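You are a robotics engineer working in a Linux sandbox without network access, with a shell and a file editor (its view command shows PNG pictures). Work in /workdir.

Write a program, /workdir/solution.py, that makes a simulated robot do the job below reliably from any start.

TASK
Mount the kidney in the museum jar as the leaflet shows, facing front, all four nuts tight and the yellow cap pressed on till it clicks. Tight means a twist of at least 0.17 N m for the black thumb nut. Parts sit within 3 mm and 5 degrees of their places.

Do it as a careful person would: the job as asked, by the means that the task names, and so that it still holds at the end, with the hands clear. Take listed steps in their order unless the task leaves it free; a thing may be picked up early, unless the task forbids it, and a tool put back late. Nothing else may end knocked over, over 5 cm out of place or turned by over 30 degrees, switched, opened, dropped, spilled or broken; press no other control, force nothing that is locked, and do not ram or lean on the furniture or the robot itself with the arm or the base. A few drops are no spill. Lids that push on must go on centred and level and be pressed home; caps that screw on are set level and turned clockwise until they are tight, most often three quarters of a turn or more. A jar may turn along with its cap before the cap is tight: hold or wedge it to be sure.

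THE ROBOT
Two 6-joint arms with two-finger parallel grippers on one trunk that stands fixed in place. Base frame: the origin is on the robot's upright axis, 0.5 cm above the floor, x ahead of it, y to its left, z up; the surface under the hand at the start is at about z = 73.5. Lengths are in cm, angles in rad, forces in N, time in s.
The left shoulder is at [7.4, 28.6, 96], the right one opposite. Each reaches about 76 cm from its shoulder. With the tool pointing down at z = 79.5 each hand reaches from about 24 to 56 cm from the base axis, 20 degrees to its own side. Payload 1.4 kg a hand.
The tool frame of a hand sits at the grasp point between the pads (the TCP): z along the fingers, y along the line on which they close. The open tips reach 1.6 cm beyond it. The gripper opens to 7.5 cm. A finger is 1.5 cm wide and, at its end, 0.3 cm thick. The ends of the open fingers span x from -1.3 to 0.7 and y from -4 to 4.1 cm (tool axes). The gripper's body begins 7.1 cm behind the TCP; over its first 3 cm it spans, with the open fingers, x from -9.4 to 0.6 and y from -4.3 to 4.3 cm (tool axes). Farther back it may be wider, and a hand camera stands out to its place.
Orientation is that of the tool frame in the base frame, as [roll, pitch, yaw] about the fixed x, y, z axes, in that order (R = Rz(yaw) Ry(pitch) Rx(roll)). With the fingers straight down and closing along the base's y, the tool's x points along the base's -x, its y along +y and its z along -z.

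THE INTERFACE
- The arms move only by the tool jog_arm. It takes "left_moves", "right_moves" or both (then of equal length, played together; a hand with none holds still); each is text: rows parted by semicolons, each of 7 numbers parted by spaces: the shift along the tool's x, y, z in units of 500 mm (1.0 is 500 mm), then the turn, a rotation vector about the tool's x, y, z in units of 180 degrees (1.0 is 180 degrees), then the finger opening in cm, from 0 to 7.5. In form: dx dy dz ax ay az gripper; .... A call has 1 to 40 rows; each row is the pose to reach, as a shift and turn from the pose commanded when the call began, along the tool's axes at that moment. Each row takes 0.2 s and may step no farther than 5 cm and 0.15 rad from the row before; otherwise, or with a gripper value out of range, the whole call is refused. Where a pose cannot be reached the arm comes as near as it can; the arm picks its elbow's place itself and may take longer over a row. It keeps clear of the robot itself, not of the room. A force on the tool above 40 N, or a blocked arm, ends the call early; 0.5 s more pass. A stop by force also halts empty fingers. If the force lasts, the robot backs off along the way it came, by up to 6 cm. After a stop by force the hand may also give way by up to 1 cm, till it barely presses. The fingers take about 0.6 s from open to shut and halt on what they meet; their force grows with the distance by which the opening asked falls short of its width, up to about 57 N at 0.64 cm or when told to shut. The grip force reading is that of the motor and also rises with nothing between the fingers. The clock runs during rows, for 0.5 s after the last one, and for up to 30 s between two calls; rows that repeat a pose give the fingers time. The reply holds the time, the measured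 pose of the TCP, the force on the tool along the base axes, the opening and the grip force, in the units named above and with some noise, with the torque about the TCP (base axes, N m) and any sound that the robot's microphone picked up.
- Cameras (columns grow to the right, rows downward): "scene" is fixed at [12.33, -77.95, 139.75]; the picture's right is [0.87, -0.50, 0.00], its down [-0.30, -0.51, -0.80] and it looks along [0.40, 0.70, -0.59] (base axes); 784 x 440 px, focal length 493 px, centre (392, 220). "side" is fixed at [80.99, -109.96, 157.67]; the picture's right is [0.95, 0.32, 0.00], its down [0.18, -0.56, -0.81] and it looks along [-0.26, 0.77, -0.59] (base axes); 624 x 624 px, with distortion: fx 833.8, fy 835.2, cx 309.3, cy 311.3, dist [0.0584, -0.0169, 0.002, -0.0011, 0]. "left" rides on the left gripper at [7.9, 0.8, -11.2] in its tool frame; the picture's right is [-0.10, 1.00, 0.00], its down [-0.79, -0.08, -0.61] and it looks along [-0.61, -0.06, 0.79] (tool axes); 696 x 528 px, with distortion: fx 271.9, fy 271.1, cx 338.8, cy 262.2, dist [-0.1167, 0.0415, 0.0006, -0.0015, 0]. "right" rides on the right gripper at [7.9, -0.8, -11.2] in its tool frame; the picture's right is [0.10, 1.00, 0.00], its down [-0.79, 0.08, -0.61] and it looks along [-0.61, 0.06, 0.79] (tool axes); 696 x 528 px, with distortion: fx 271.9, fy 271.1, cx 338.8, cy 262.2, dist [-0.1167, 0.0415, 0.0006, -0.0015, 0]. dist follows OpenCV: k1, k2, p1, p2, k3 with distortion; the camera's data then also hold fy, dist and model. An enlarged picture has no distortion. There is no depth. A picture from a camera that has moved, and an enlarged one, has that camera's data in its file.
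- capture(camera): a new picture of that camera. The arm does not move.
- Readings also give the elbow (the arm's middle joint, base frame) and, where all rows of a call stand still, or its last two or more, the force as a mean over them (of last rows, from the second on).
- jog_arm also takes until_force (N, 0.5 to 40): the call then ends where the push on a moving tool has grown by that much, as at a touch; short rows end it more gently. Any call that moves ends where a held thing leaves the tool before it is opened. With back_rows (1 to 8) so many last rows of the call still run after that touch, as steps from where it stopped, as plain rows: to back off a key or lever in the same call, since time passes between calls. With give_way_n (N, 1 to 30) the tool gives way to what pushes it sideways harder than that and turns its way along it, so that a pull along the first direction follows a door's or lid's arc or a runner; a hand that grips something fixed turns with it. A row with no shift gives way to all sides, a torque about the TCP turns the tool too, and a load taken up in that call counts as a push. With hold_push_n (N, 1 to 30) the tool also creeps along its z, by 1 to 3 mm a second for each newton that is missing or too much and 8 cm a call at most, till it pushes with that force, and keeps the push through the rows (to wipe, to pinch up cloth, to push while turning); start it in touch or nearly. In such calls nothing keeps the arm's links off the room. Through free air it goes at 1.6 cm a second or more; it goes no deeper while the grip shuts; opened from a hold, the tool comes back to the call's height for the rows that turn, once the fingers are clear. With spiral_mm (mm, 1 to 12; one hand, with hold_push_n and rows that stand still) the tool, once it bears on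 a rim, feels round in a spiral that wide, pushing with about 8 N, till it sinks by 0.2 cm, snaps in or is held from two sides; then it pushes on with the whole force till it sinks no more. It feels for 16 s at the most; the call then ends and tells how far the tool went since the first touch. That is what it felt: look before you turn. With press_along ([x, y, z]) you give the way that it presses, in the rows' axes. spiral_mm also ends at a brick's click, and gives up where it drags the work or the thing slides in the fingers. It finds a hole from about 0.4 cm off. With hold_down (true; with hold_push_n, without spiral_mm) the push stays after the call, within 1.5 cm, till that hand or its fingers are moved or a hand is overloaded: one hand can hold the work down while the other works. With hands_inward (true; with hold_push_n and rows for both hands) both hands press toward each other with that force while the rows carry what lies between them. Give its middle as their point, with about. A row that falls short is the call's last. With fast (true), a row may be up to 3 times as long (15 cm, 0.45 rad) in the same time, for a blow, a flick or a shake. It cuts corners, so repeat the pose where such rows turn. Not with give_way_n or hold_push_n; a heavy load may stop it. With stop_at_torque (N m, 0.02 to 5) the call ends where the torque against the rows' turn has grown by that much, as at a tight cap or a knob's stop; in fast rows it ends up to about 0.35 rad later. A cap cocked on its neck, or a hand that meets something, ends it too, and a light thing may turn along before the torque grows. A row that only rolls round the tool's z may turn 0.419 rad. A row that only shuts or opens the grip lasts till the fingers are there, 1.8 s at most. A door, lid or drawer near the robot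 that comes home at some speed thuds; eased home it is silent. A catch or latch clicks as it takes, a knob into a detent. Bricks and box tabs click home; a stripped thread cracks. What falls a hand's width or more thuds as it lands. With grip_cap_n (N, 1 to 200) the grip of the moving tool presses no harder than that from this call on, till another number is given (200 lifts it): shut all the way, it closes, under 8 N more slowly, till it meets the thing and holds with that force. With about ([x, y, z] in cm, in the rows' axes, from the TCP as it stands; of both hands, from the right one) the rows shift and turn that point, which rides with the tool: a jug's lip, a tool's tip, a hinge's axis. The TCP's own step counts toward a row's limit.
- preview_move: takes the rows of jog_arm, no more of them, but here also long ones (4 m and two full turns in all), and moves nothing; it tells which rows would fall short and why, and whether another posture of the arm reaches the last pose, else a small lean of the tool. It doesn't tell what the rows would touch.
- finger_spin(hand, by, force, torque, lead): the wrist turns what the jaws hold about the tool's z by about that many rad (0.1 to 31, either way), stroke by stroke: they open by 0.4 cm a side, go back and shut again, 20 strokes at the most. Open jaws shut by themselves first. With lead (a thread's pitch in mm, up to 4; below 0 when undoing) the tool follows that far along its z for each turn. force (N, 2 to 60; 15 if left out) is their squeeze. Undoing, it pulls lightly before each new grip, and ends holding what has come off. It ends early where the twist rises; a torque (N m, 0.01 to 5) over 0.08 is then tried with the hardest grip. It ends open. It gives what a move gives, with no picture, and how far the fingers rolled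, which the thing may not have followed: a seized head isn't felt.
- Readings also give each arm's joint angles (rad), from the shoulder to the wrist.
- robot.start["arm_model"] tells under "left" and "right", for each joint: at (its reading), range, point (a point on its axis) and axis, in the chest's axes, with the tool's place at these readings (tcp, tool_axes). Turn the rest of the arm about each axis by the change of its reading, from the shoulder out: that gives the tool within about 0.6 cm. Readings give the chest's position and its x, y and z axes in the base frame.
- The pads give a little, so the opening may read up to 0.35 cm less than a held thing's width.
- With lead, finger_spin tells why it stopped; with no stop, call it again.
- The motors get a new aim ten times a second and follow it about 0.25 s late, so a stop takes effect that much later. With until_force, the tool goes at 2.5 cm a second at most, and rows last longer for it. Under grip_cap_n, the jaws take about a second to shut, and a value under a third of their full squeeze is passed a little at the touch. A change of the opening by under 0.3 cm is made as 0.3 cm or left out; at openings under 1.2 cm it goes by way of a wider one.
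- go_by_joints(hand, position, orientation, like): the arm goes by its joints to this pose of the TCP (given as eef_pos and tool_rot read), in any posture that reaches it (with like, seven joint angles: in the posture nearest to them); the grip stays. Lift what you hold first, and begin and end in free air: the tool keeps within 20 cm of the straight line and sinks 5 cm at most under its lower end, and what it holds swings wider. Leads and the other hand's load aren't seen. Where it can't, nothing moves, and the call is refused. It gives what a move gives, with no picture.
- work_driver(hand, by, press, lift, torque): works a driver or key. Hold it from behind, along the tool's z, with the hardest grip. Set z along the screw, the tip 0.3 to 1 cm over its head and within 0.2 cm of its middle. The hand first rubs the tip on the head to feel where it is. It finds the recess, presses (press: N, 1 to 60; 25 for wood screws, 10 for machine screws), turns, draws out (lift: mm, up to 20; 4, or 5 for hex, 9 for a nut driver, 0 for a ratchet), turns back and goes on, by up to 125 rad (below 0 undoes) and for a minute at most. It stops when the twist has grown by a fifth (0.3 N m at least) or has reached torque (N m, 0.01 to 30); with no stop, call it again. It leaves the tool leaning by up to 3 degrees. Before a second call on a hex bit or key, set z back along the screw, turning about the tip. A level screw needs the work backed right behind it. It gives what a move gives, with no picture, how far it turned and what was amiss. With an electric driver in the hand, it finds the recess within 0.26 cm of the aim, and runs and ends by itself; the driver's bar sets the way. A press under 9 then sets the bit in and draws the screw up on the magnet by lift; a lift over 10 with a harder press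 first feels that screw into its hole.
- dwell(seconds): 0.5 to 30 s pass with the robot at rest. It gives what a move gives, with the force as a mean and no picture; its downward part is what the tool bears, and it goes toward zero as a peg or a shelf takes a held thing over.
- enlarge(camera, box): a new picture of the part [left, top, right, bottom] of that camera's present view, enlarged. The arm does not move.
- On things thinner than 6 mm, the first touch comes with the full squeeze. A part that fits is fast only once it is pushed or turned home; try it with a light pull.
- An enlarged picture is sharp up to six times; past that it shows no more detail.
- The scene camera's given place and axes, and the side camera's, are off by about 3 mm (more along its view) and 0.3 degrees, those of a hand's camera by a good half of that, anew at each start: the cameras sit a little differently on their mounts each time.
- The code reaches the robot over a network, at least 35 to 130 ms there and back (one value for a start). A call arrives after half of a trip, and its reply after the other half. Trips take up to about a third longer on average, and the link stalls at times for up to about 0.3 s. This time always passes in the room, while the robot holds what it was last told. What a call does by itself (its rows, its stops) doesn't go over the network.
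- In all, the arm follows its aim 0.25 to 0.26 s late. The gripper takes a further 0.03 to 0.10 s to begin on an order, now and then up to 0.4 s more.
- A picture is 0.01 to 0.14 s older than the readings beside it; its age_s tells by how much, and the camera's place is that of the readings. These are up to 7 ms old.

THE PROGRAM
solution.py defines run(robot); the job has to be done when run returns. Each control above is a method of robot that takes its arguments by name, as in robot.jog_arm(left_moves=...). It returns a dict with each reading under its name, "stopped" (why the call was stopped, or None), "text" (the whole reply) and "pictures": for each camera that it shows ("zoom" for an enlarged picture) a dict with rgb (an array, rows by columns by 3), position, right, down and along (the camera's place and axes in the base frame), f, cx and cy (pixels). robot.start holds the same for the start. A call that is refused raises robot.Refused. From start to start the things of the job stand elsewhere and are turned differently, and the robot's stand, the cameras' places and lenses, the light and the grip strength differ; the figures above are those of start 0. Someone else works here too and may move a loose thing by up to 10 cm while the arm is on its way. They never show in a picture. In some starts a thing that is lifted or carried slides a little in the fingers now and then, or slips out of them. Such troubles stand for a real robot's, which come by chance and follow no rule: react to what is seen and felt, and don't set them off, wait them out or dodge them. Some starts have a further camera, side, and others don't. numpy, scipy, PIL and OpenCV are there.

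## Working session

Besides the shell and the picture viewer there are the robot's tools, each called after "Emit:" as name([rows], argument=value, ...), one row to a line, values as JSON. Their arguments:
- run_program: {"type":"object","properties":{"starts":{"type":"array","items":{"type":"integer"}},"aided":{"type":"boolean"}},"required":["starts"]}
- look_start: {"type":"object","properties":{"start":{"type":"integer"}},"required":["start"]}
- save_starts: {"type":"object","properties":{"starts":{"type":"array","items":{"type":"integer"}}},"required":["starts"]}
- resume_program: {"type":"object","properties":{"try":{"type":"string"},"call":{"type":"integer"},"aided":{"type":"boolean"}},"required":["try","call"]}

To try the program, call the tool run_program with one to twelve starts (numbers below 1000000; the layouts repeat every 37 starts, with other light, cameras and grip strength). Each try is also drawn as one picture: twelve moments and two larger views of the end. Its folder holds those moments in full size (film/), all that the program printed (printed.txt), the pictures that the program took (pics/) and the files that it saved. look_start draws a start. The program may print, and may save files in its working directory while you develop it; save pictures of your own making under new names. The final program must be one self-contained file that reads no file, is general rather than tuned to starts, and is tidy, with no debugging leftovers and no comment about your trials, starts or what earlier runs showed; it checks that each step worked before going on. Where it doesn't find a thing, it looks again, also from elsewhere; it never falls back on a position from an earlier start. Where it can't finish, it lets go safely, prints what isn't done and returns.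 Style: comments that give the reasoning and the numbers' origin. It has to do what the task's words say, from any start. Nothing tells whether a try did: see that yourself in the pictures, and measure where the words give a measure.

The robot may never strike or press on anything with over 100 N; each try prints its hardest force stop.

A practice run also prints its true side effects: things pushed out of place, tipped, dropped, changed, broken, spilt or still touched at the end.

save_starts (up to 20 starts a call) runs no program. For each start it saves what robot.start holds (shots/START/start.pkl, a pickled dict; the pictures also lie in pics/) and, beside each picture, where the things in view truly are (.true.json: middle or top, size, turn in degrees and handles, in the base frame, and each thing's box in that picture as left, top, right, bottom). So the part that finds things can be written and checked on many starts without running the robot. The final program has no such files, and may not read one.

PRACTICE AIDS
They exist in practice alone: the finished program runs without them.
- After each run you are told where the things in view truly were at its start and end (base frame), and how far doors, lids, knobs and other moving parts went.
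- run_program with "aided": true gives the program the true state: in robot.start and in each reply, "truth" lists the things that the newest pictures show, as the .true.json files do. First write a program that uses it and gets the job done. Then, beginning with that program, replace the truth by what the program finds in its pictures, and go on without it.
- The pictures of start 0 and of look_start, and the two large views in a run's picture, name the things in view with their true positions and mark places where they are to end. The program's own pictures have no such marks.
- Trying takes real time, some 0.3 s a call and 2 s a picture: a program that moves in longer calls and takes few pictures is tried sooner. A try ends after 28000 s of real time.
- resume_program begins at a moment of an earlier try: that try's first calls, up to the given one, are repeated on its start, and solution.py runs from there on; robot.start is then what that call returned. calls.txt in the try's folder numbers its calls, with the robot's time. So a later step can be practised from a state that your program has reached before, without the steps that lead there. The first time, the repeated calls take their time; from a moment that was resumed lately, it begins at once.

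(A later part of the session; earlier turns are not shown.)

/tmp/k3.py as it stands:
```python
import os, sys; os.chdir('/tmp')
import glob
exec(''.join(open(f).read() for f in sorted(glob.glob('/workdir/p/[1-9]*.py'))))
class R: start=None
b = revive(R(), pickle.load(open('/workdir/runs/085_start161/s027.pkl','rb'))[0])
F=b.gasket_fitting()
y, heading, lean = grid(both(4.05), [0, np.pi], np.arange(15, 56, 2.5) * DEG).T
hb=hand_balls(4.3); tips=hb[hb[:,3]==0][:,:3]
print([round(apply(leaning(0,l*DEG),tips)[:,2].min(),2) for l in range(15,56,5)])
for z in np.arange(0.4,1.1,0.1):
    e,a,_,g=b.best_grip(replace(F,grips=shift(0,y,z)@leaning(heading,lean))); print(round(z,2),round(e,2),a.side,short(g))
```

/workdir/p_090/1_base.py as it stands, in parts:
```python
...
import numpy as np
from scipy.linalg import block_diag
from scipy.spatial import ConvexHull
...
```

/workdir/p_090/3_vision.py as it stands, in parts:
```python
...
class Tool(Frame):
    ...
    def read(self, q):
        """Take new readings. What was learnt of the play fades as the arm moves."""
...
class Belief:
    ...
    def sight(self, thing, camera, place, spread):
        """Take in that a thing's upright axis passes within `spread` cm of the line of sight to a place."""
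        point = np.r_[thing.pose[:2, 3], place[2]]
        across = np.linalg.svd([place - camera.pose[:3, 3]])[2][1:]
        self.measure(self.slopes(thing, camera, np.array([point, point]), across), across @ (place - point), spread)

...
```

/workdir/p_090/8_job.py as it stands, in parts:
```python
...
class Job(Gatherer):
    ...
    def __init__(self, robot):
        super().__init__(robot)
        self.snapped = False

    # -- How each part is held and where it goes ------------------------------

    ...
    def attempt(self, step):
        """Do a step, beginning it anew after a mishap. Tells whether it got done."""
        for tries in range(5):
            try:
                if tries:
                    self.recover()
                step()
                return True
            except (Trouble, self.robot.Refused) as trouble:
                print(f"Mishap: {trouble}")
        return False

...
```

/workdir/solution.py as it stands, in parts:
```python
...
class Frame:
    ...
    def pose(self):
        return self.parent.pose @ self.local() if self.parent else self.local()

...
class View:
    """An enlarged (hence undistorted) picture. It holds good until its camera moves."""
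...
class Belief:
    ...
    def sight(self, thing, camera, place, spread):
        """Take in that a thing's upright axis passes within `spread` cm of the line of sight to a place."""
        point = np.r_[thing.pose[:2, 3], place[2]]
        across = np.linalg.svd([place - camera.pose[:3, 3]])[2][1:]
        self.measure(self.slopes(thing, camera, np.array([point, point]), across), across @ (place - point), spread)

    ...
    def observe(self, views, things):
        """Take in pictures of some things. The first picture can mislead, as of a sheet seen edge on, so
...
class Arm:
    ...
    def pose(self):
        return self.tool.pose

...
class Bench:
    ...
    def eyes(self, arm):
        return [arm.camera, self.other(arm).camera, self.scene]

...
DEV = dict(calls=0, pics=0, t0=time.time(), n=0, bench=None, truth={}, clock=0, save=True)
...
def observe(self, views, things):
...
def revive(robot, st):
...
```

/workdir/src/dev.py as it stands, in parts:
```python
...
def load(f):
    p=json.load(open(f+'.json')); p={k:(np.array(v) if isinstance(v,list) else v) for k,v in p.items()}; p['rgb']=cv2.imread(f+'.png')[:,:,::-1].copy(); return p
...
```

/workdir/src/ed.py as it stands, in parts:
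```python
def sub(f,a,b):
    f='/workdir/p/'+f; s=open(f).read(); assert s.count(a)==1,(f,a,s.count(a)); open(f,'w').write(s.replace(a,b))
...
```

Emit:
run_program(starts=[165,166,167,168,169,170,171,172,173,174,175,176])

```text
start 165: the program ran to its end; ended at 1673 s after 1063 calls; force stops 0; side effects: none; picture: runs/091_start165/film.png
truly, at the start (base frame, cm): blue backing plate middle [66.9, 23.0, 80.3], turned -105.0 degrees; kidney mount middle [60.1, 24.7, 80.3], turned -105.0 degrees; red fibre gasket middle [37.3, 25.6, 75.5], turned -87.0 degrees; clear jar lid middle [67.8, -24.1, 75.3], turned -80.0 degrees; black thumb nut middle [33.9, -16.2, 74.6], turned -3.0 degrees; black thumb nut middle [38.7, -23.1, 74.6], turned -123.0 degrees; black thumb nut middle [34.1, -3.6, 74.6], turned 28.0 degrees; black thumb nut middle [33.3, -10.6, 74.6], turned -27.0 degrees; yellow filler cap middle [41.3, -30.4, 74.7], turned 134.0 degrees; gasket rest middle [37.3, 25.6, 74.6], turned -87.0 degrees; museum jar middle [51.2, 2.0, 82.3], turned -85.0 degrees; molar tooth middle [61.7, -56.6, 77.2], turned -85.0 degrees
truly, at the end (base frame, cm): blue backing plate middle [53.1, 2.1, 81.7], turned -86.0 degrees; kidney mount middle [50.6, 1.9, 81.7], turned -85.0 degrees; red fibre gasket middle [51.3, 2.0, 88.1], turned 95.0 degrees; clear jar lid middle [51.3, 2.0, 89.7], turned -85.0 degrees; black thumb nut middle [54.5, 9.1, 89.8], turned 56.0 degrees; black thumb nut middle [47.8, -5.1, 89.8], turned -145.0 degrees; black thumb nut middle [46.8, 8.5, 89.8], turned -92.0 degrees; black thumb nut middle [55.6, -4.5, 89.8], turned -111.0 degrees; yellow filler cap middle [51.3, 2.0, 90.6], turned 145.0 degrees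; gasket rest middle [37.3, 25.6, 74.6], turned -87.0 degrees; molar tooth middle [61.7, -56.6, 77.2], turned -85.0 degrees
The kidney is mounted and the jar is closed.

start 166: the program ran to its end; ended at 1662 s after 1051 calls; force stops 0; side effects: none; picture: runs/091_start166/film.png
truly, at the start (base frame, cm): blue backing plate middle [67.7, 11.7, 81.3], turned -75.0 degrees; kidney mount middle [60.9, 9.8, 81.3], turned -75.0 degrees; red fibre gasket middle [42.1, 13.2, 76.5], turned -107.0 degrees; clear jar lid middle [37.7, -6.7, 76.3], turned -104.0 degrees; black thumb nut middle [45.4, -31.3, 75.6], turned 156.0 degrees; black thumb nut middle [29.2, -28.4, 75.6], turned -9.0 degrees; black thumb nut middle [47.0, -20.6, 75.6], turned -39.0 degrees; black thumb nut middle [52.5, -26.2, 75.6], turned 15.0 degrees; yellow filler cap middle [37.6, -24.5, 75.7], turned -173.0 degrees; museum jar middle [52.2, -7.5, 83.2], turned -103.0 degrees; gasket rest middle [42.1, 13.2, 75.6], turned -107.0 degrees
truly, at the end (base frame, cm): blue backing plate middle [53.3, -7.5, 82.7], turned -92.0 degrees; kidney mount middle [50.8, -7.5, 82.7], turned -92.0 degrees; red fibre gasket middle [51.4, -7.5, 89.1], turned -91.0 degrees; clear jar lid middle [51.5, -7.6, 90.7], turned -92.0 degrees; black thumb nut middle [47.3, -14.1, 90.8], turned 117.0 degrees; black thumb nut middle [55.1, -14.4, 90.8], turned -112.0 degrees; black thumb nut middle [47.7, -0.5, 90.8], turned -97.0 degrees; black thumb nut middle [55.5, -0.8, 90.8], turned -7.0 degrees; yellow filler cap middle [51.5, -7.6, 91.6], turned -168.0 degrees; molar tooth middle [44.3, -66.5, 78.2], turned -103.0 degrees; incisor tooth middle [43.0, -72.2, 78.5], turned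 -103.0 degrees; gasket rest middle [42.1, 13.2, 75.6], turned -107.0 degrees; canine tooth middle [50.8, -68.0, 78.7], turned -103.0 degrees
The kidney is mounted and the jar is closed.

start 167: the program ran to its end; ended at 1586 s after 1052 calls; force stops 0; side effects: none; picture: runs/091_start167/film.png
truly, at the start (base frame, cm): blue backing plate middle [46.6, 29.8, 80.1], turned -76.0 degrees; kidney mount middle [39.7, 28.1, 80.0], turned -76.0 degrees; red fibre gasket middle [26.7, 20.4, 75.3], turned -42.0 degrees; clear jar lid middle [73.9, -14.5, 75.1], turned 100.0 degrees; black thumb nut middle [45.5, -9.5, 74.4], turned 21.0 degrees; black thumb nut middle [60.2, -5.0, 74.4], turned 9.0 degrees; black thumb nut middle [53.1, -10.7, 74.4], turned 63.0 degrees; black thumb nut middle [50.4, -17.2, 74.4], turned 52.0 degrees; yellow filler cap middle [57.8, -15.8, 74.5], turned 69.0 degrees; gasket rest middle [26.7, 20.4, 74.4], turned -42.0 degrees; plate holder middle [43.1, 28.9, 75.4], turned -76.0 degrees; museum jar middle [50.0, 8.2, 82.0], turned -51.0 degrees
truly, at the end (base frame, cm): blue backing plate middle [51.5, 9.4, 81.5], turned -51.0 degrees; kidney mount middle [49.5, 7.7, 81.5], turned -51.0 degrees; red fibre gasket middle [49.9, 8.2, 87.9], turned -51.0 degrees; clear jar lid middle [50.0, 8.2, 89.5], turned 129.0 degrees; black thumb nut middle [48.7, 15.9, 89.6], turned 13.0 degrees; black thumb nut middle [42.7, 11.0, 89.6], turned -24.0 degrees; black thumb nut middle [51.2, 0.4, 89.6], turned 40.0 degrees; black thumb nut middle [57.3, 5.3, 89.6], turned 65.0 degrees; yellow filler cap middle [50.0, 8.2, 90.4], turned 102.0 degrees; plate holder middle [43.1, 28.9, 75.4], turned -76.0 degrees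; gasket rest middle [26.7, 20.4, 74.4], turned -42.0 degrees
The kidney is mounted and the jar is closed.

start 168: the program ran to its end; ended at 1789 s after 1121 calls; force stops 0; side effects: none; picture: runs/091_start168/film.png
truly, at the start (base frame, cm): blue backing plate middle [71.4, 27.6, 79.9], turned -102.0 degrees; kidney mount middle [64.5, 29.1, 79.9], turned -102.0 degrees; red fibre gasket middle [40.5, 37.5, 75.1], turned -75.0 degrees; clear jar lid middle [59.8, -13.8, 74.9], turned -21.0 degrees; black thumb nut middle [33.7, -2.8, 74.2], turned 9.0 degrees; black thumb nut middle [33.6, -12.2, 74.2], turned 62.0 degrees; black thumb nut middle [43.6, 8.5, 74.2], turned 11.0 degrees; black thumb nut middle [41.9, -3.2, 74.2], turned 5.0 degrees; yellow filler cap middle [51.1, -26.7, 74.3], turned 15.0 degrees; museum jar middle [53.6, 10.0, 81.9], turned -93.0 degrees; gasket rest middle [40.5, 37.5, 74.2], turned -75.0 degrees
truly, at the end (base frame, cm): blue backing plate middle [55.5, 9.8, 81.3], turned -93.0 degrees; kidney mount middle [53.0, 10.0, 81.3], turned -93.0 degrees; red fibre gasket middle [53.6, 10.0, 87.7], turned -93.0 degrees; clear jar lid middle [53.7, 9.9, 89.3], turned 87.0 degrees; black thumb nut middle [49.3, 3.4, 89.4], turned -109.0 degrees; black thumb nut middle [57.8, 16.6, 89.4], turned 140.0 degrees; black thumb nut middle [50.0, 17.0, 89.4], turned -86.0 degrees; black thumb nut middle [57.1, 3.0, 89.4], turned -103.0 degrees; yellow filler cap middle [53.7, 9.9, 90.2], turned 30.0 degrees; gasket rest middle [40.5, 37.5, 74.2], turned -75.0 degrees; molar tooth middle [56.1, -49.6, 76.8], turned -93.0 degrees; incisor tooth middle [55.8, -55.3, 77.1], turned -93.0 degrees; premolar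 tooth middle [55.5, -61.1, 76.9], turned -93.0 degrees; canine tooth middle [62.7, -49.9, 77.4], turned -93.0 degrees; tooth holder middle [59.0, -58.4, 75.3], turned -93.0 degrees; molar tooth middle [62.4, -55.7, 76.8], turned -93.0 degrees
The kidney is mounted and the jar is closed.

start 169: the program ran to its end; ended at 1732 s after 1051 calls; force stops 0; side effects: none; picture: runs/091_start169/film.png
truly, at the start (base frame, cm): blue backing plate middle [60.5, 16.8, 80.7], turned -110.0 degrees; kidney mount middle [53.9, 19.2, 80.7], turned -110.0 degrees; red fibre gasket middle [39.5, 17.6, 75.9], turned -67.0 degrees; clear jar lid middle [59.6, -32.0, 75.7], turned 46.0 degrees; black thumb nut middle [52.2, -18.5, 75.0], turned -1.0 degrees; black thumb nut middle [37.7, -28.7, 75.0], turned 17.0 degrees; black thumb nut middle [42.0, -13.8, 75.0], turned 31.0 degrees; black thumb nut middle [35.4, -19.9, 75.0], turned 14.0 degrees; yellow filler cap middle [46.0, -37.9, 75.1], turned -43.0 degrees; gasket rest middle [39.5, 17.6, 75.0], turned -67.0 degrees; museum jar middle [54.1, -3.3, 82.6], turned -86.0 degrees; plate holder middle [57.1, 18.0, 76.0], turned -110.0 degrees
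truly, at the end (base frame, cm): blue backing plate middle [55.9, -3.2, 82.1], turned -87.0 degrees; kidney mount middle [53.3, -3.4, 82.1], turned -87.0 degrees; red fibre gasket middle [53.9, -3.3, 88.5], turned -87.0 degrees; clear jar lid middle [54.0, -3.4, 90.1], turned 93.0 degrees; black thumb nut middle [49.7, 3.3, 90.2], turned -120.0 degrees; black thumb nut middle [50.4, -10.2, 90.2], turned -9.0 degrees; black thumb nut middle [58.1, -9.9, 90.2], turned -11.0 degrees; black thumb nut middle [57.5, 3.7, 90.2], turned 38.0 degrees; yellow filler cap middle [54.0, -3.4, 91.0], turned -23.0 degrees; gasket rest middle [39.5, 17.6, 75.0], turned -67.0 degrees
The kidney is mounted and the jar is closed.

start 170: the program ran to its end; ended at 1781 s after 1077 calls; force stops 0; side effects: none; picture: runs/091_start170/film.png
truly, at the start (base frame, cm): blue backing plate middle [67.1, 21.2, 79.9], turned -76.0 degrees; kidney mount middle [60.2, 19.6, 79.8], turned -76.0 degrees; red fibre gasket middle [41.3, 18.9, 75.1], turned -88.0 degrees; clear jar lid middle [61.8, -30.6, 74.9], turned -17.0 degrees; black thumb nut middle [41.1, -12.1, 74.2], turned 68.0 degrees; black thumb nut middle [37.7, -21.2, 74.2], turned 13.0 degrees; black thumb nut middle [49.5, -19.5, 74.2], turned -10.0 degrees; black thumb nut middle [43.3, -20.6, 74.2], turned 11.0 degrees; yellow filler cap middle [42.6, -28.5, 74.3], turned -29.0 degrees; museum jar middle [55.9, -4.0, 81.8], turned -92.0 degrees; gasket rest middle [41.3, 18.9, 74.2], turned -88.0 degrees
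truly, at the end (base frame, cm): blue backing plate middle [57.8, -4.2, 81.3], turned -92.0 degrees; kidney mount middle [55.3, -4.1, 81.3], turned -92.0 degrees; red fibre gasket middle [55.9, -4.0, 87.7], turned -92.0 degrees; clear jar lid middle [56.0, -4.1, 89.3], turned 88.0 degrees; black thumb nut middle [52.3, 2.9, 89.4], turned -19.0 degrees; black thumb nut middle [51.7, -10.7, 89.4], turned -1.0 degrees; black thumb nut middle [59.5, -11.0, 89.4], turned -115.0 degrees; black thumb nut middle [60.1, 2.6, 89.4], turned -48.0 degrees; yellow filler cap middle [56.0, -4.1, 90.2], turned -25.0 degrees; gasket rest middle [41.3, 18.9, 74.2], turned -88.0 degrees
The kidney is mounted and the jar is closed.

start 171: the program ran to its end; ended at 2053 s after 1257 calls; force stops 0; side effects: none; picture: runs/091_start171/film.png
truly, at the start (base frame, cm): blue backing plate middle [70.4, 12.3, 81.2], turned -79.0 degrees; kidney mount middle [63.4, 10.9, 81.2], turned -79.0 degrees; red fibre gasket middle [41.8, 16.8, 76.4], turned -87.0 degrees; clear jar lid middle [70.5, -9.5, 76.2], turned 175.0 degrees; black thumb nut middle [33.1, -24.6, 75.5], turned -29.0 degrees; black thumb nut middle [39.9, -36.8, 75.5], turned -15.0 degrees; black thumb nut middle [39.4, -18.7, 75.5], turned 3.0 degrees; black thumb nut middle [54.0, -25.0, 75.5], turned -49.0 degrees; yellow filler cap middle [34.5, -45.8, 75.6], turned -17.0 degrees; museum jar middle [53.3, -11.0, 83.1], turned -96.0 degrees; gasket rest middle [41.8, 16.8, 75.5], turned -87.0 degrees
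truly, at the end (base frame, cm): blue backing plate middle [55.3, -11.2, 82.6], turned -97.0 degrees; kidney mount middle [52.7, -10.9, 82.6], turned -97.0 degrees; red fibre gasket middle [53.2, -10.9, 89.0], turned -97.0 degrees; clear jar lid middle [53.2, -11.0, 90.6], turned 83.0 degrees; black thumb nut middle [48.6, -17.2, 90.7], turned -92.0 degrees; black thumb nut middle [58.0, -4.7, 90.7], turned -91.0 degrees; black thumb nut middle [56.3, -18.2, 90.7], turned -42.0 degrees; black thumb nut middle [50.3, -3.7, 90.7], turned 167.0 degrees; yellow filler cap middle [53.2, -11.0, 91.5], turned -39.0 degrees; gasket rest middle [41.8, 16.8, 75.5], turned -87.0 degrees
Mishap: the right arm stopped in row 7 (right hand): the held thing left the tool; the commanded pose is now the measured one
Mishap: I don't see the nut where it should be
solution.py:2643: UserWarning: Gimbal lock detected. Setting third angle to zero since it is not possible to uniquely determine all angles.
  log('o%03d' % DEV['n'], '%.1fs' % t1, ' '.join(per), '; '.join('%s %s d%.2f' % (t.name[:6], short(t.value), norm(gap(before[t], t.value)[:3])) for t in things))
The kidney is mounted and the jar is closed.

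start 172: the program ran to its end; ended at 1948 s after 1245 calls; force stops 0; side effects: none; picture: runs/091_start172/film.png
truly, at the start (base frame, cm): blue backing plate middle [70.4, 12.4, 79.9], turned -106.0 degrees; kidney mount middle [63.6, 14.3, 79.9], turned -106.0 degrees; red fibre gasket middle [47.0, 20.7, 75.1], turned -101.0 degrees; clear jar lid middle [65.1, -31.9, 74.9], turned 27.0 degrees; black thumb nut middle [39.7, -17.4, 74.2], turned 1.0 degrees; black thumb nut middle [45.1, -26.7, 74.2], turned 2.0 degrees; black thumb nut middle [45.0, -10.2, 74.2], turned -38.0 degrees; black thumb nut middle [38.4, -22.5, 74.2], turned -4.0 degrees; yellow filler cap middle [44.0, -20.4, 74.3], turned 91.0 degrees; gasket rest middle [47.0, 20.7, 74.2], turned -101.0 degrees; museum jar middle [57.7, -6.9, 81.8], turned -92.0 degrees; plate holder middle [66.9, 13.4, 75.2], turned -106.0 degrees
truly, at the end (base frame, cm): blue backing plate middle [58.9, -6.9, 81.3], turned -80.0 degrees; kidney mount middle [56.5, -7.2, 81.3], turned -81.0 degrees; red fibre gasket middle [57.1, -7.1, 87.7], turned -81.0 degrees; clear jar lid middle [57.0, -7.2, 89.3], turned 100.0 degrees; black thumb nut middle [52.1, -1.0, 89.4], turned -47.0 degrees; black thumb nut middle [54.3, -14.4, 89.4], turned -76.0 degrees; black thumb nut middle [59.8, 0.3, 89.4], turned -119.0 degrees; black thumb nut middle [62.0, -13.2, 89.4], turned -83.0 degrees; yellow filler cap middle [57.0, -7.2, 90.2], turned 107.0 degrees; gasket rest middle [47.0, 20.7, 74.2], turned -101.0 degrees
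Mishap: I don't see the nut where it should be
The kidney is mounted and the jar is closed.

start 173: the program ran to its end; ended at 1616 s after 1046 calls; force stops 0; side effects: none; picture: runs/091_start173/film.png
truly, at the start (base frame, cm): blue backing plate middle [59.1, 38.9, 80.9], turned -69.0 degrees; kidney mount middle [52.6, 36.3, 80.9], turned -69.0 degrees; red fibre gasket middle [33.2, 39.1, 76.1], turned -59.0 degrees; clear jar lid middle [61.5, -12.1, 75.9], turned 169.0 degrees; black thumb nut middle [33.9, -0.4, 75.2], turned 14.0 degrees; black thumb nut middle [39.1, -9.2, 75.2], turned 35.0 degrees; black thumb nut middle [31.7, 5.6, 75.2], turned 134.0 degrees; black thumb nut middle [49.2, -15.6, 75.2], turned -147.0 degrees; yellow filler cap middle [49.6, -24.9, 75.3], turned -57.0 degrees; gasket rest middle [33.2, 39.1, 75.2], turned -59.0 degrees; museum jar middle [49.0, 13.1, 82.9], turned -81.0 degrees; plate holder middle [55.8, 37.6, 76.2], turned -69.0 degrees; molar tooth middle [63.9, -44.6, 77.8], turned -81.0 degrees; incisor tooth middle [64.8, -50.3, 78.1], turned -81.0 degrees
truly, at the end (base frame, cm): blue backing plate middle [50.8, 13.3, 82.3], turned -81.0 degrees; kidney mount middle [48.4, 13.1, 82.3], turned -81.0 degrees; red fibre gasket middle [49.0, 13.1, 88.7], turned -81.0 degrees; clear jar lid middle [49.1, 13.1, 90.3], turned -81.0 degrees; black thumb nut middle [46.1, 5.8, 90.4], turned 56.0 degrees; black thumb nut middle [51.8, 20.4, 90.4], turned -41.0 degrees; black thumb nut middle [53.8, 7.0, 90.4], turned -170.0 degrees; black thumb nut middle [44.1, 19.2, 90.4], turned -76.0 degrees; yellow filler cap middle [49.1, 13.1, 91.3], turned -31.0 degrees; gasket rest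 middle [33.2, 39.1, 75.2], turned -59.0 degrees; plate holder middle [55.6, 37.2, 76.2], turned -62.0 degrees; museum jar middle [49.0, 13.1, 82.9], turned -81.0 degrees; molar tooth middle [63.9, -44.6, 77.8], turned -81.0 degrees; incisor tooth middle [64.8, -50.3, 78.1], turned -81.0 degrees
The kidney is mounted and the jar is closed.

start 174: the program ran to its end; ended at 1613 s after 1058 calls; force stops 0; side effects: none; picture: runs/091_start174/film.png
truly, at the start (base frame, cm): blue backing plate middle [53.4, 44.8, 80.7], turned -88.0 degrees; kidney mount middle [46.3, 44.5, 80.7], turned -88.0 degrees; red fibre gasket middle [33.3, 42.4, 75.9], turned -81.0 degrees; clear jar lid middle [60.9, 0.9, 75.7], turned 15.0 degrees; black thumb nut middle [41.9, 13.3, 75.0], turned -1.0 degrees; black thumb nut middle [39.1, -8.9, 75.0], turned 22.0 degrees; black thumb nut middle [37.8, 1.5, 75.0], turned 25.0 degrees; black thumb nut middle [47.3, -0.7, 75.0], turned -140.0 degrees; yellow filler cap middle [44.3, -11.3, 75.1], turned -164.0 degrees; gasket rest middle [33.3, 42.4, 75.0], turned -81.0 degrees; molar tooth middle [64.7, -39.0, 77.6], turned -82.0 degrees; plate holder middle [49.8, 44.7, 76.0], turned -88.0 degrees; incisor tooth middle [65.5, -44.7, 77.9], turned -82.0 degrees; canine tooth middle [71.3, -38.1, 78.1], turned -82.0 degrees; museum jar middle [51.0, 19.0, 82.6], turned -82.0 degrees; premolar tooth middle [66.3, -50.5, 77.7], turned -82.0 degrees
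truly, at the end (base frame, cm): blue backing plate middle [52.9, 19.1, 82.1], turned -82.0 degrees; kidney mount middle [50.4, 18.9, 82.1], turned -82.0 degrees; red fibre gasket middle [51.0, 19.0, 88.5], turned 98.0 degrees; clear jar lid middle [51.0, 19.0, 90.1], turned -82.0 degrees; black thumb nut middle [46.2, 25.2, 90.2], turned -113.0 degrees; black thumb nut middle [55.8, 12.8, 90.2], turned -57.0 degrees; black thumb nut middle [48.0, 11.7, 90.2], turned -34.0 degrees; black thumb nut middle [53.9, 26.2, 90.2], turned 179.0 degrees; yellow filler cap middle [51.0, 19.0, 91.0], turned -103.0 degrees; gasket rest middle [33.3, 42.4, 75.0], turned -81.0 degrees; plate holder middle [49.8, 44.7, 76.0], turned -87.0 degrees; museum jar middle [51.0, 19.0, 82.6], turned -82.0 degrees; molar tooth middle [64.7, -39.0, 77.6], turned -82.0 degrees; incisor tooth middle [65.5, -44.7, 77.9], turned -82.0 degrees
The kidney is mounted and the jar is closed.

start 175: the program crashed; ended at 2082 s after 1339 calls; force stops 0; side effects: jar cap is still touched; picture: runs/091_start175/film.png
truly, at the start (base frame, cm): blue backing plate middle [71.6, 31.9, 80.4], turned -78.0 degrees; kidney mount middle [64.6, 30.5, 80.4], turned -78.0 degrees; red fibre gasket middle [50.5, 27.3, 75.6], turned -75.0 degrees; clear jar lid middle [62.6, -20.6, 75.4], turned 165.0 degrees; black thumb nut middle [41.3, -9.3, 74.7], turned 22.0 degrees; black thumb nut middle [45.9, -12.9, 74.7], turned 15.0 degrees; black thumb nut middle [41.8, 2.9, 74.7], turned -7.0 degrees; black thumb nut middle [52.1, -8.1, 74.7], turned 2.0 degrees; yellow filler cap middle [38.6, -22.4, 74.8], turned 154.0 degrees; gasket rest middle [50.5, 27.3, 74.7], turned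 -75.0 degrees; museum jar middle [59.6, 5.7, 82.4], turned -94.0 degrees; molar tooth middle [61.6, -53.8, 77.3], turned -94.0 degrees; incisor tooth middle [61.2, -59.6, 77.6], turned -94.0 degrees; plate holder middle [68.0, 31.2, 75.7], turned -78.0 degrees
truly, at the end (base frame, cm): blue backing plate middle [60.3, 5.8, 81.8], turned -80.0 degrees; kidney mount middle [57.8, 5.5, 81.8], turned -80.0 degrees; red fibre gasket middle [58.3, 5.5, 88.2], turned -80.0 degrees; clear jar lid middle [58.4, 5.4, 89.8], turned 100.0 degrees; black thumb nut middle [55.7, -1.8, 89.9], turned 6.0 degrees; black thumb nut middle [61.1, 12.9, 89.9], turned 1.0 degrees; black thumb nut middle [63.3, -0.5, 89.9], turned -8.0 degrees; black thumb nut middle [53.4, 11.6, 89.9], turned -107.0 degrees; yellow filler cap middle [58.4, 5.4, 92.4], turned -142.0 degrees; museum jar middle [58.4, 5.5, 82.4], turned -80.0 degrees; gasket rest middle [50.5, 27.3, 74.7], turned -75.0 degrees; plate holder middle [67.5, 31.7, 75.7], turned -77.0 degrees; leaflet middle [86.3, -12.8, 87.3], turned -98.0 degrees
if not job.attempt(step):
           ~~~~~~~~~~~^^^^^^
  File "solution.py", line 2716, in attempt
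    return _attempt(s, step)
  File "solution.py", line 2560, in attempt
    step()
    ~~~~^^
  File "solution.py", line 2484, in fit_cap
    self.fit(fitting)
    ~~~~~~~~^^^^^^^^^
  File "solution.py", line 2333, in fit
    self.place(arm, fitting)
    ~~~~~~~~~~^^^^^^^^^^^^^^
  File "solution.py", line 1750, in place
    self.align(arm, seat, fitting, fitting.entry + 0.3, 0.08)
    ~~~~~~~~~~^^^^^^^^^^^^^^^^^^^^^^^^^^^^^^^^^^^^^^^^^^^^^^^
  File "solution.py", line 1712, in align
    self.inspect(arm, thing, seat, fitting)
    ~~~~~~~~~~~~^^^^^^^^^^^^^^^^^^^^^^^^^^^
  File "solution.py", line 1703, in inspect
    self.confirm([thing, self.jar], self.eyes(arm), np.vstack([around, apply(thing.pose, thing.shape.points)]))
    ~~~~~~~~~~~~^^^^^^^^^^^^^^^^^^^^^^^^^^^^^^^^^^^^^^^^^^^^^^^^^^^^^^^^^^^^^^^^^^^^^^^^^^^^^^^^^^^^^^^^^^^^^^^
  File "solution.py", line 1419, in confirm
    fits = self.look(chosen, things, points)
  File "solution.py", line 1400, in look
    fits = self.belief.observe(self.pictures(cameras, things, points), things)
  File "solution.py", line 2631, in observe
    fits = _observe(self, views, things)
  File "solution.py", line 789, in observe
    fits = self._fit_in_turn(views[first:] + views[:first], things)
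  File "solution.py", line 769, in _fit_in_turn
    step, found = self._fit([(view, thing) for thing in things], (width, 0.3, 0), np.zeros_like(moved))
                  ~~~~~~~~~^^^^^^^^^^^^^^^^^^^^^^^^^^^^^^^^^^^^^^^^^^^^^^^^^^^^^^^^^^^^^^^^^^^^^^^^^^^^
  File "solution.py", line 749, in _fit
    step = self._hunt(A, places, clarity, weight, gone, width, reach) if doubt > 1.5 else np.zeros(n)
           ~~~~~~~~~~^^^^^^^^^^^^^^^^^^^^^^^^^^^^^^^^^^^^^^^^^^^^^^^^
  File "solution.py", line 706, in _hunt
    _, sizes, ways = np.linalg.svd(A[pick], full_matrices=False)
                     ~~~~~~~~~~~~~^^^^^^^^^^^^^^^^^^^^^^^^^^^^^^
    u, s, vh = gufunc(a, signature=signature)
               ~~~~~~^^^^^^^^^^^^^^^^^^^^^^^^
    raise LinAlgError("SVD did not converge")
numpy.linalg.LinAlgError: SVD did not converge

start 176: the program ran to its end; ended at 1801 s after 1281 calls; force stops 0; side effects: none; picture: runs/091_start176/film.png
truly, at the start (base frame, cm): blue backing plate middle [72.7, 16.9, 80.1], turned -111.0 degrees; kidney mount middle [66.1, 19.4, 80.1], turned -111.0 degrees; red fibre gasket middle [52.0, 20.8, 75.3], turned -127.0 degrees; clear jar lid middle [56.4, -26.4, 75.1], turned 66.0 degrees; black thumb nut middle [38.4, -12.0, 74.4], turned 18.0 degrees; black thumb nut middle [31.8, -13.3, 74.4], turned -23.0 degrees; black thumb nut middle [34.0, -7.0, 74.4], turned -9.0 degrees; black thumb nut middle [38.7, -18.0, 74.4], turned 2.0 degrees; yellow filler cap middle [38.7, -29.7, 74.5], turned -11.0 degrees; museum jar middle [52.5, -1.6, 82.0], turned -98.0 degrees; gasket rest middle [52.0, 20.8, 74.4], turned -127.0 degrees
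truly, at the end (base frame, cm): blue backing plate middle [54.6, -1.9, 81.5], turned -99.0 degrees; kidney mount middle [52.0, -1.5, 81.5], turned -99.0 degrees; red fibre gasket middle [52.7, -1.5, 87.9], turned -99.0 degrees; clear jar lid middle [52.6, -1.5, 89.5], turned 82.0 degrees; black thumb nut middle [49.8, 5.8, 89.6], turned -3.0 degrees; black thumb nut middle [47.7, -7.6, 89.6], turned -97.0 degrees; black thumb nut middle [55.4, -8.8, 89.6], turned -114.0 degrees; black thumb nut middle [57.5, 4.6, 89.6], turned 3.0 degrees; yellow filler cap middle [52.6, -1.5, 90.4], turned -2.0 degrees; molar tooth middle [49.8, -61.1, 77.0], turned -98.0 degrees; incisor tooth middle [48.9, -66.8, 77.3], turned -98.0 degrees; canine tooth middle [56.3, -62.0, 77.5], turned -98.0 degrees; gasket rest middle [52.0, 20.8, 74.4], turned -127.0 degrees
Mishap: I don't see the nut where it should be
The kidney is mounted and the jar is closed.
```

```bash
cd /workdir && python - <<'E'
import sys; sys.path.insert(0,'src')
from ed import *
sub('3_vision.py', "_, sizes, ways = np.linalg.svd(A[pick], full_matrices=False)", """_, sizes, ways = svd(A[pick], full_matrices=False, lapack_driver="gesvd")      # the surer one at low rank""")
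sub('3_vision.py', "across = np.linalg.svd([place", "across = svd([place")
sub('1_base.py', "import block_diag", "import block_diag, svd")
sub('8_job.py', """        self.snapped = False
""", """        self.snapped = False
        self.mishaps = Trouble, robot.Refused, ValueError      # the last is a fit or plan that breaks down numerically
""")
s=open('p/8_job.py').read().replace("except (Trouble, self.robot.Refused) as trouble","except self.mishaps as trouble"); open('p/8_job.py','w').write(s)
E
for r in 081_start157 091_start171 091_start172 091_start176 091_start175; do echo $r; grep -B3 "TROUBLE" runs/$r/log.txt | sed 's/  */ /g' | cut -c1-190; done
```

```text
081_start157
[380 685s] grip left 3.3749186259841863 (0.30 -0.67 1.68 | 180.0 44.0 -66.0)
[387 694s] o046 0.4s l:0.02 nut (45.57 -20.02 -0.00 | 0.0 0.0 180.0) d0.00
[391 702s] o047 4.0s l:0.02 r:0.01 s:-0.01 nut (45.57 -20.02 -0.00 | 0.0 0.0 180.0) d0.00
[391 702s] TROUBLE I don't see the nut where it should be
091_start171
[302 644s] o040 0.3s r:0.69 lid (70.44 -18.26 -0.13 | 0.0 0.0 -24.7) d0.04
[306 648s] shut 1.91
[308 654s] < jog_arm stopped in row 7 (right hand): the held thing left the tool; the commanded pose is now the measured one ['stopped in row 7 (right hand): the held thing left the tool; th
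[308 654s] TROUBLE the right arm stopped in row 7 (right hand): the held thing left the tool; the commanded pose is now the measured one
--
[611 1375s] grip right 3.3370513135876325 (0.26 0.29 1.92 | 180.0 20.0 48.0)
[616 1381s] o063 0.4s r:0.02 nut (33.08 -24.47 0.00 | -0.0 0.0 -180.0) d0.00
[619 1385s] o064 1.4s r:0.00 s:0.01 nut (33.08 -24.47 0.00 | -0.0 0.0 -180.0) d0.00
[619 1385s] TROUBLE I don't see the nut where it should be
091_start172
[958 2396s] grip left 3.0177659587233343 (0.43 -0.38 1.82 | 180.0 32.0 -42.0)
[963 2403s] o089 0.3s l:0.02 nut (39.58 -17.31 0.00 | -0.0 0.0 -180.0) d0.00
[966 2407s] o090 1.8s l:0.04 s:0.02 nut (39.58 -17.31 0.00 | -0.0 0.0 -180.0) d0.00
[966 2407s] TROUBLE I don't see the nut where it should be
091_start176
[406 694s] grip left 3.046496057407996 (0.07 -0.68 1.73 | -180.0 40.0 -84.0)
[416 707s] o050 0.8s l:0.01 nut (38.88 -17.77 0.00 | 0.0 0.0 180.0) d0.00
[419 713s] o051 3.2s l:0.00 s:0.01 nut (38.88 -17.77 0.00 | 0.0 0.0 180.0) d0.00
[419 713s] TROUBLE I don't see the nut where it should be
091_start175
```

```bash
cd /workdir && ./mk && python -c "import ast;ast.parse(open('solution.py').read())" && python /tmp/k3.py | tail -1; python - <<'E'
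import os,glob; os.chdir('/tmp')
exec(''.join(open(f).read() for f in sorted(glob.glob('/workdir/p/[1-9]*.py'))))
class R: start=None; Refused=KeyError
f=sorted(glob.glob('/workdir/runs/091_start175/s[0-9]*.pkl'))[-1]
st,views,things=pickle.load(open(f,'rb')); b=revive(R(),st); cams={c.name:c for c in b.eyes(b.left)}; DEV['save']=False
V=[View(dict(rgb=cv2.imdecode(v['jpg'],1)[:,:,::-1],f=v['f'],cx=v['cx'],cy=v['cy']),cams[v['cam']]) for v in views]
t=time.time(); print(np.array(list(b.belief.observe(V,[b.belief.frames[i] for i in things]).values())), time.time()-t)
b.belief.sight(b.jar,b.scene,b.jar.pose[:3,3],0.8)
E
```

```text
1.0 2.96 left (-0.47 -4.05 1.89 | 180.0 25.0 180.0)
[0.89 0.85 0.92 0.85 0.92 0.81 0.98 0.56 0.91 0.79 0.8  0.71 0.78 0.94 0.42 0.82 0.9  0.84] 10.291216135025024
```

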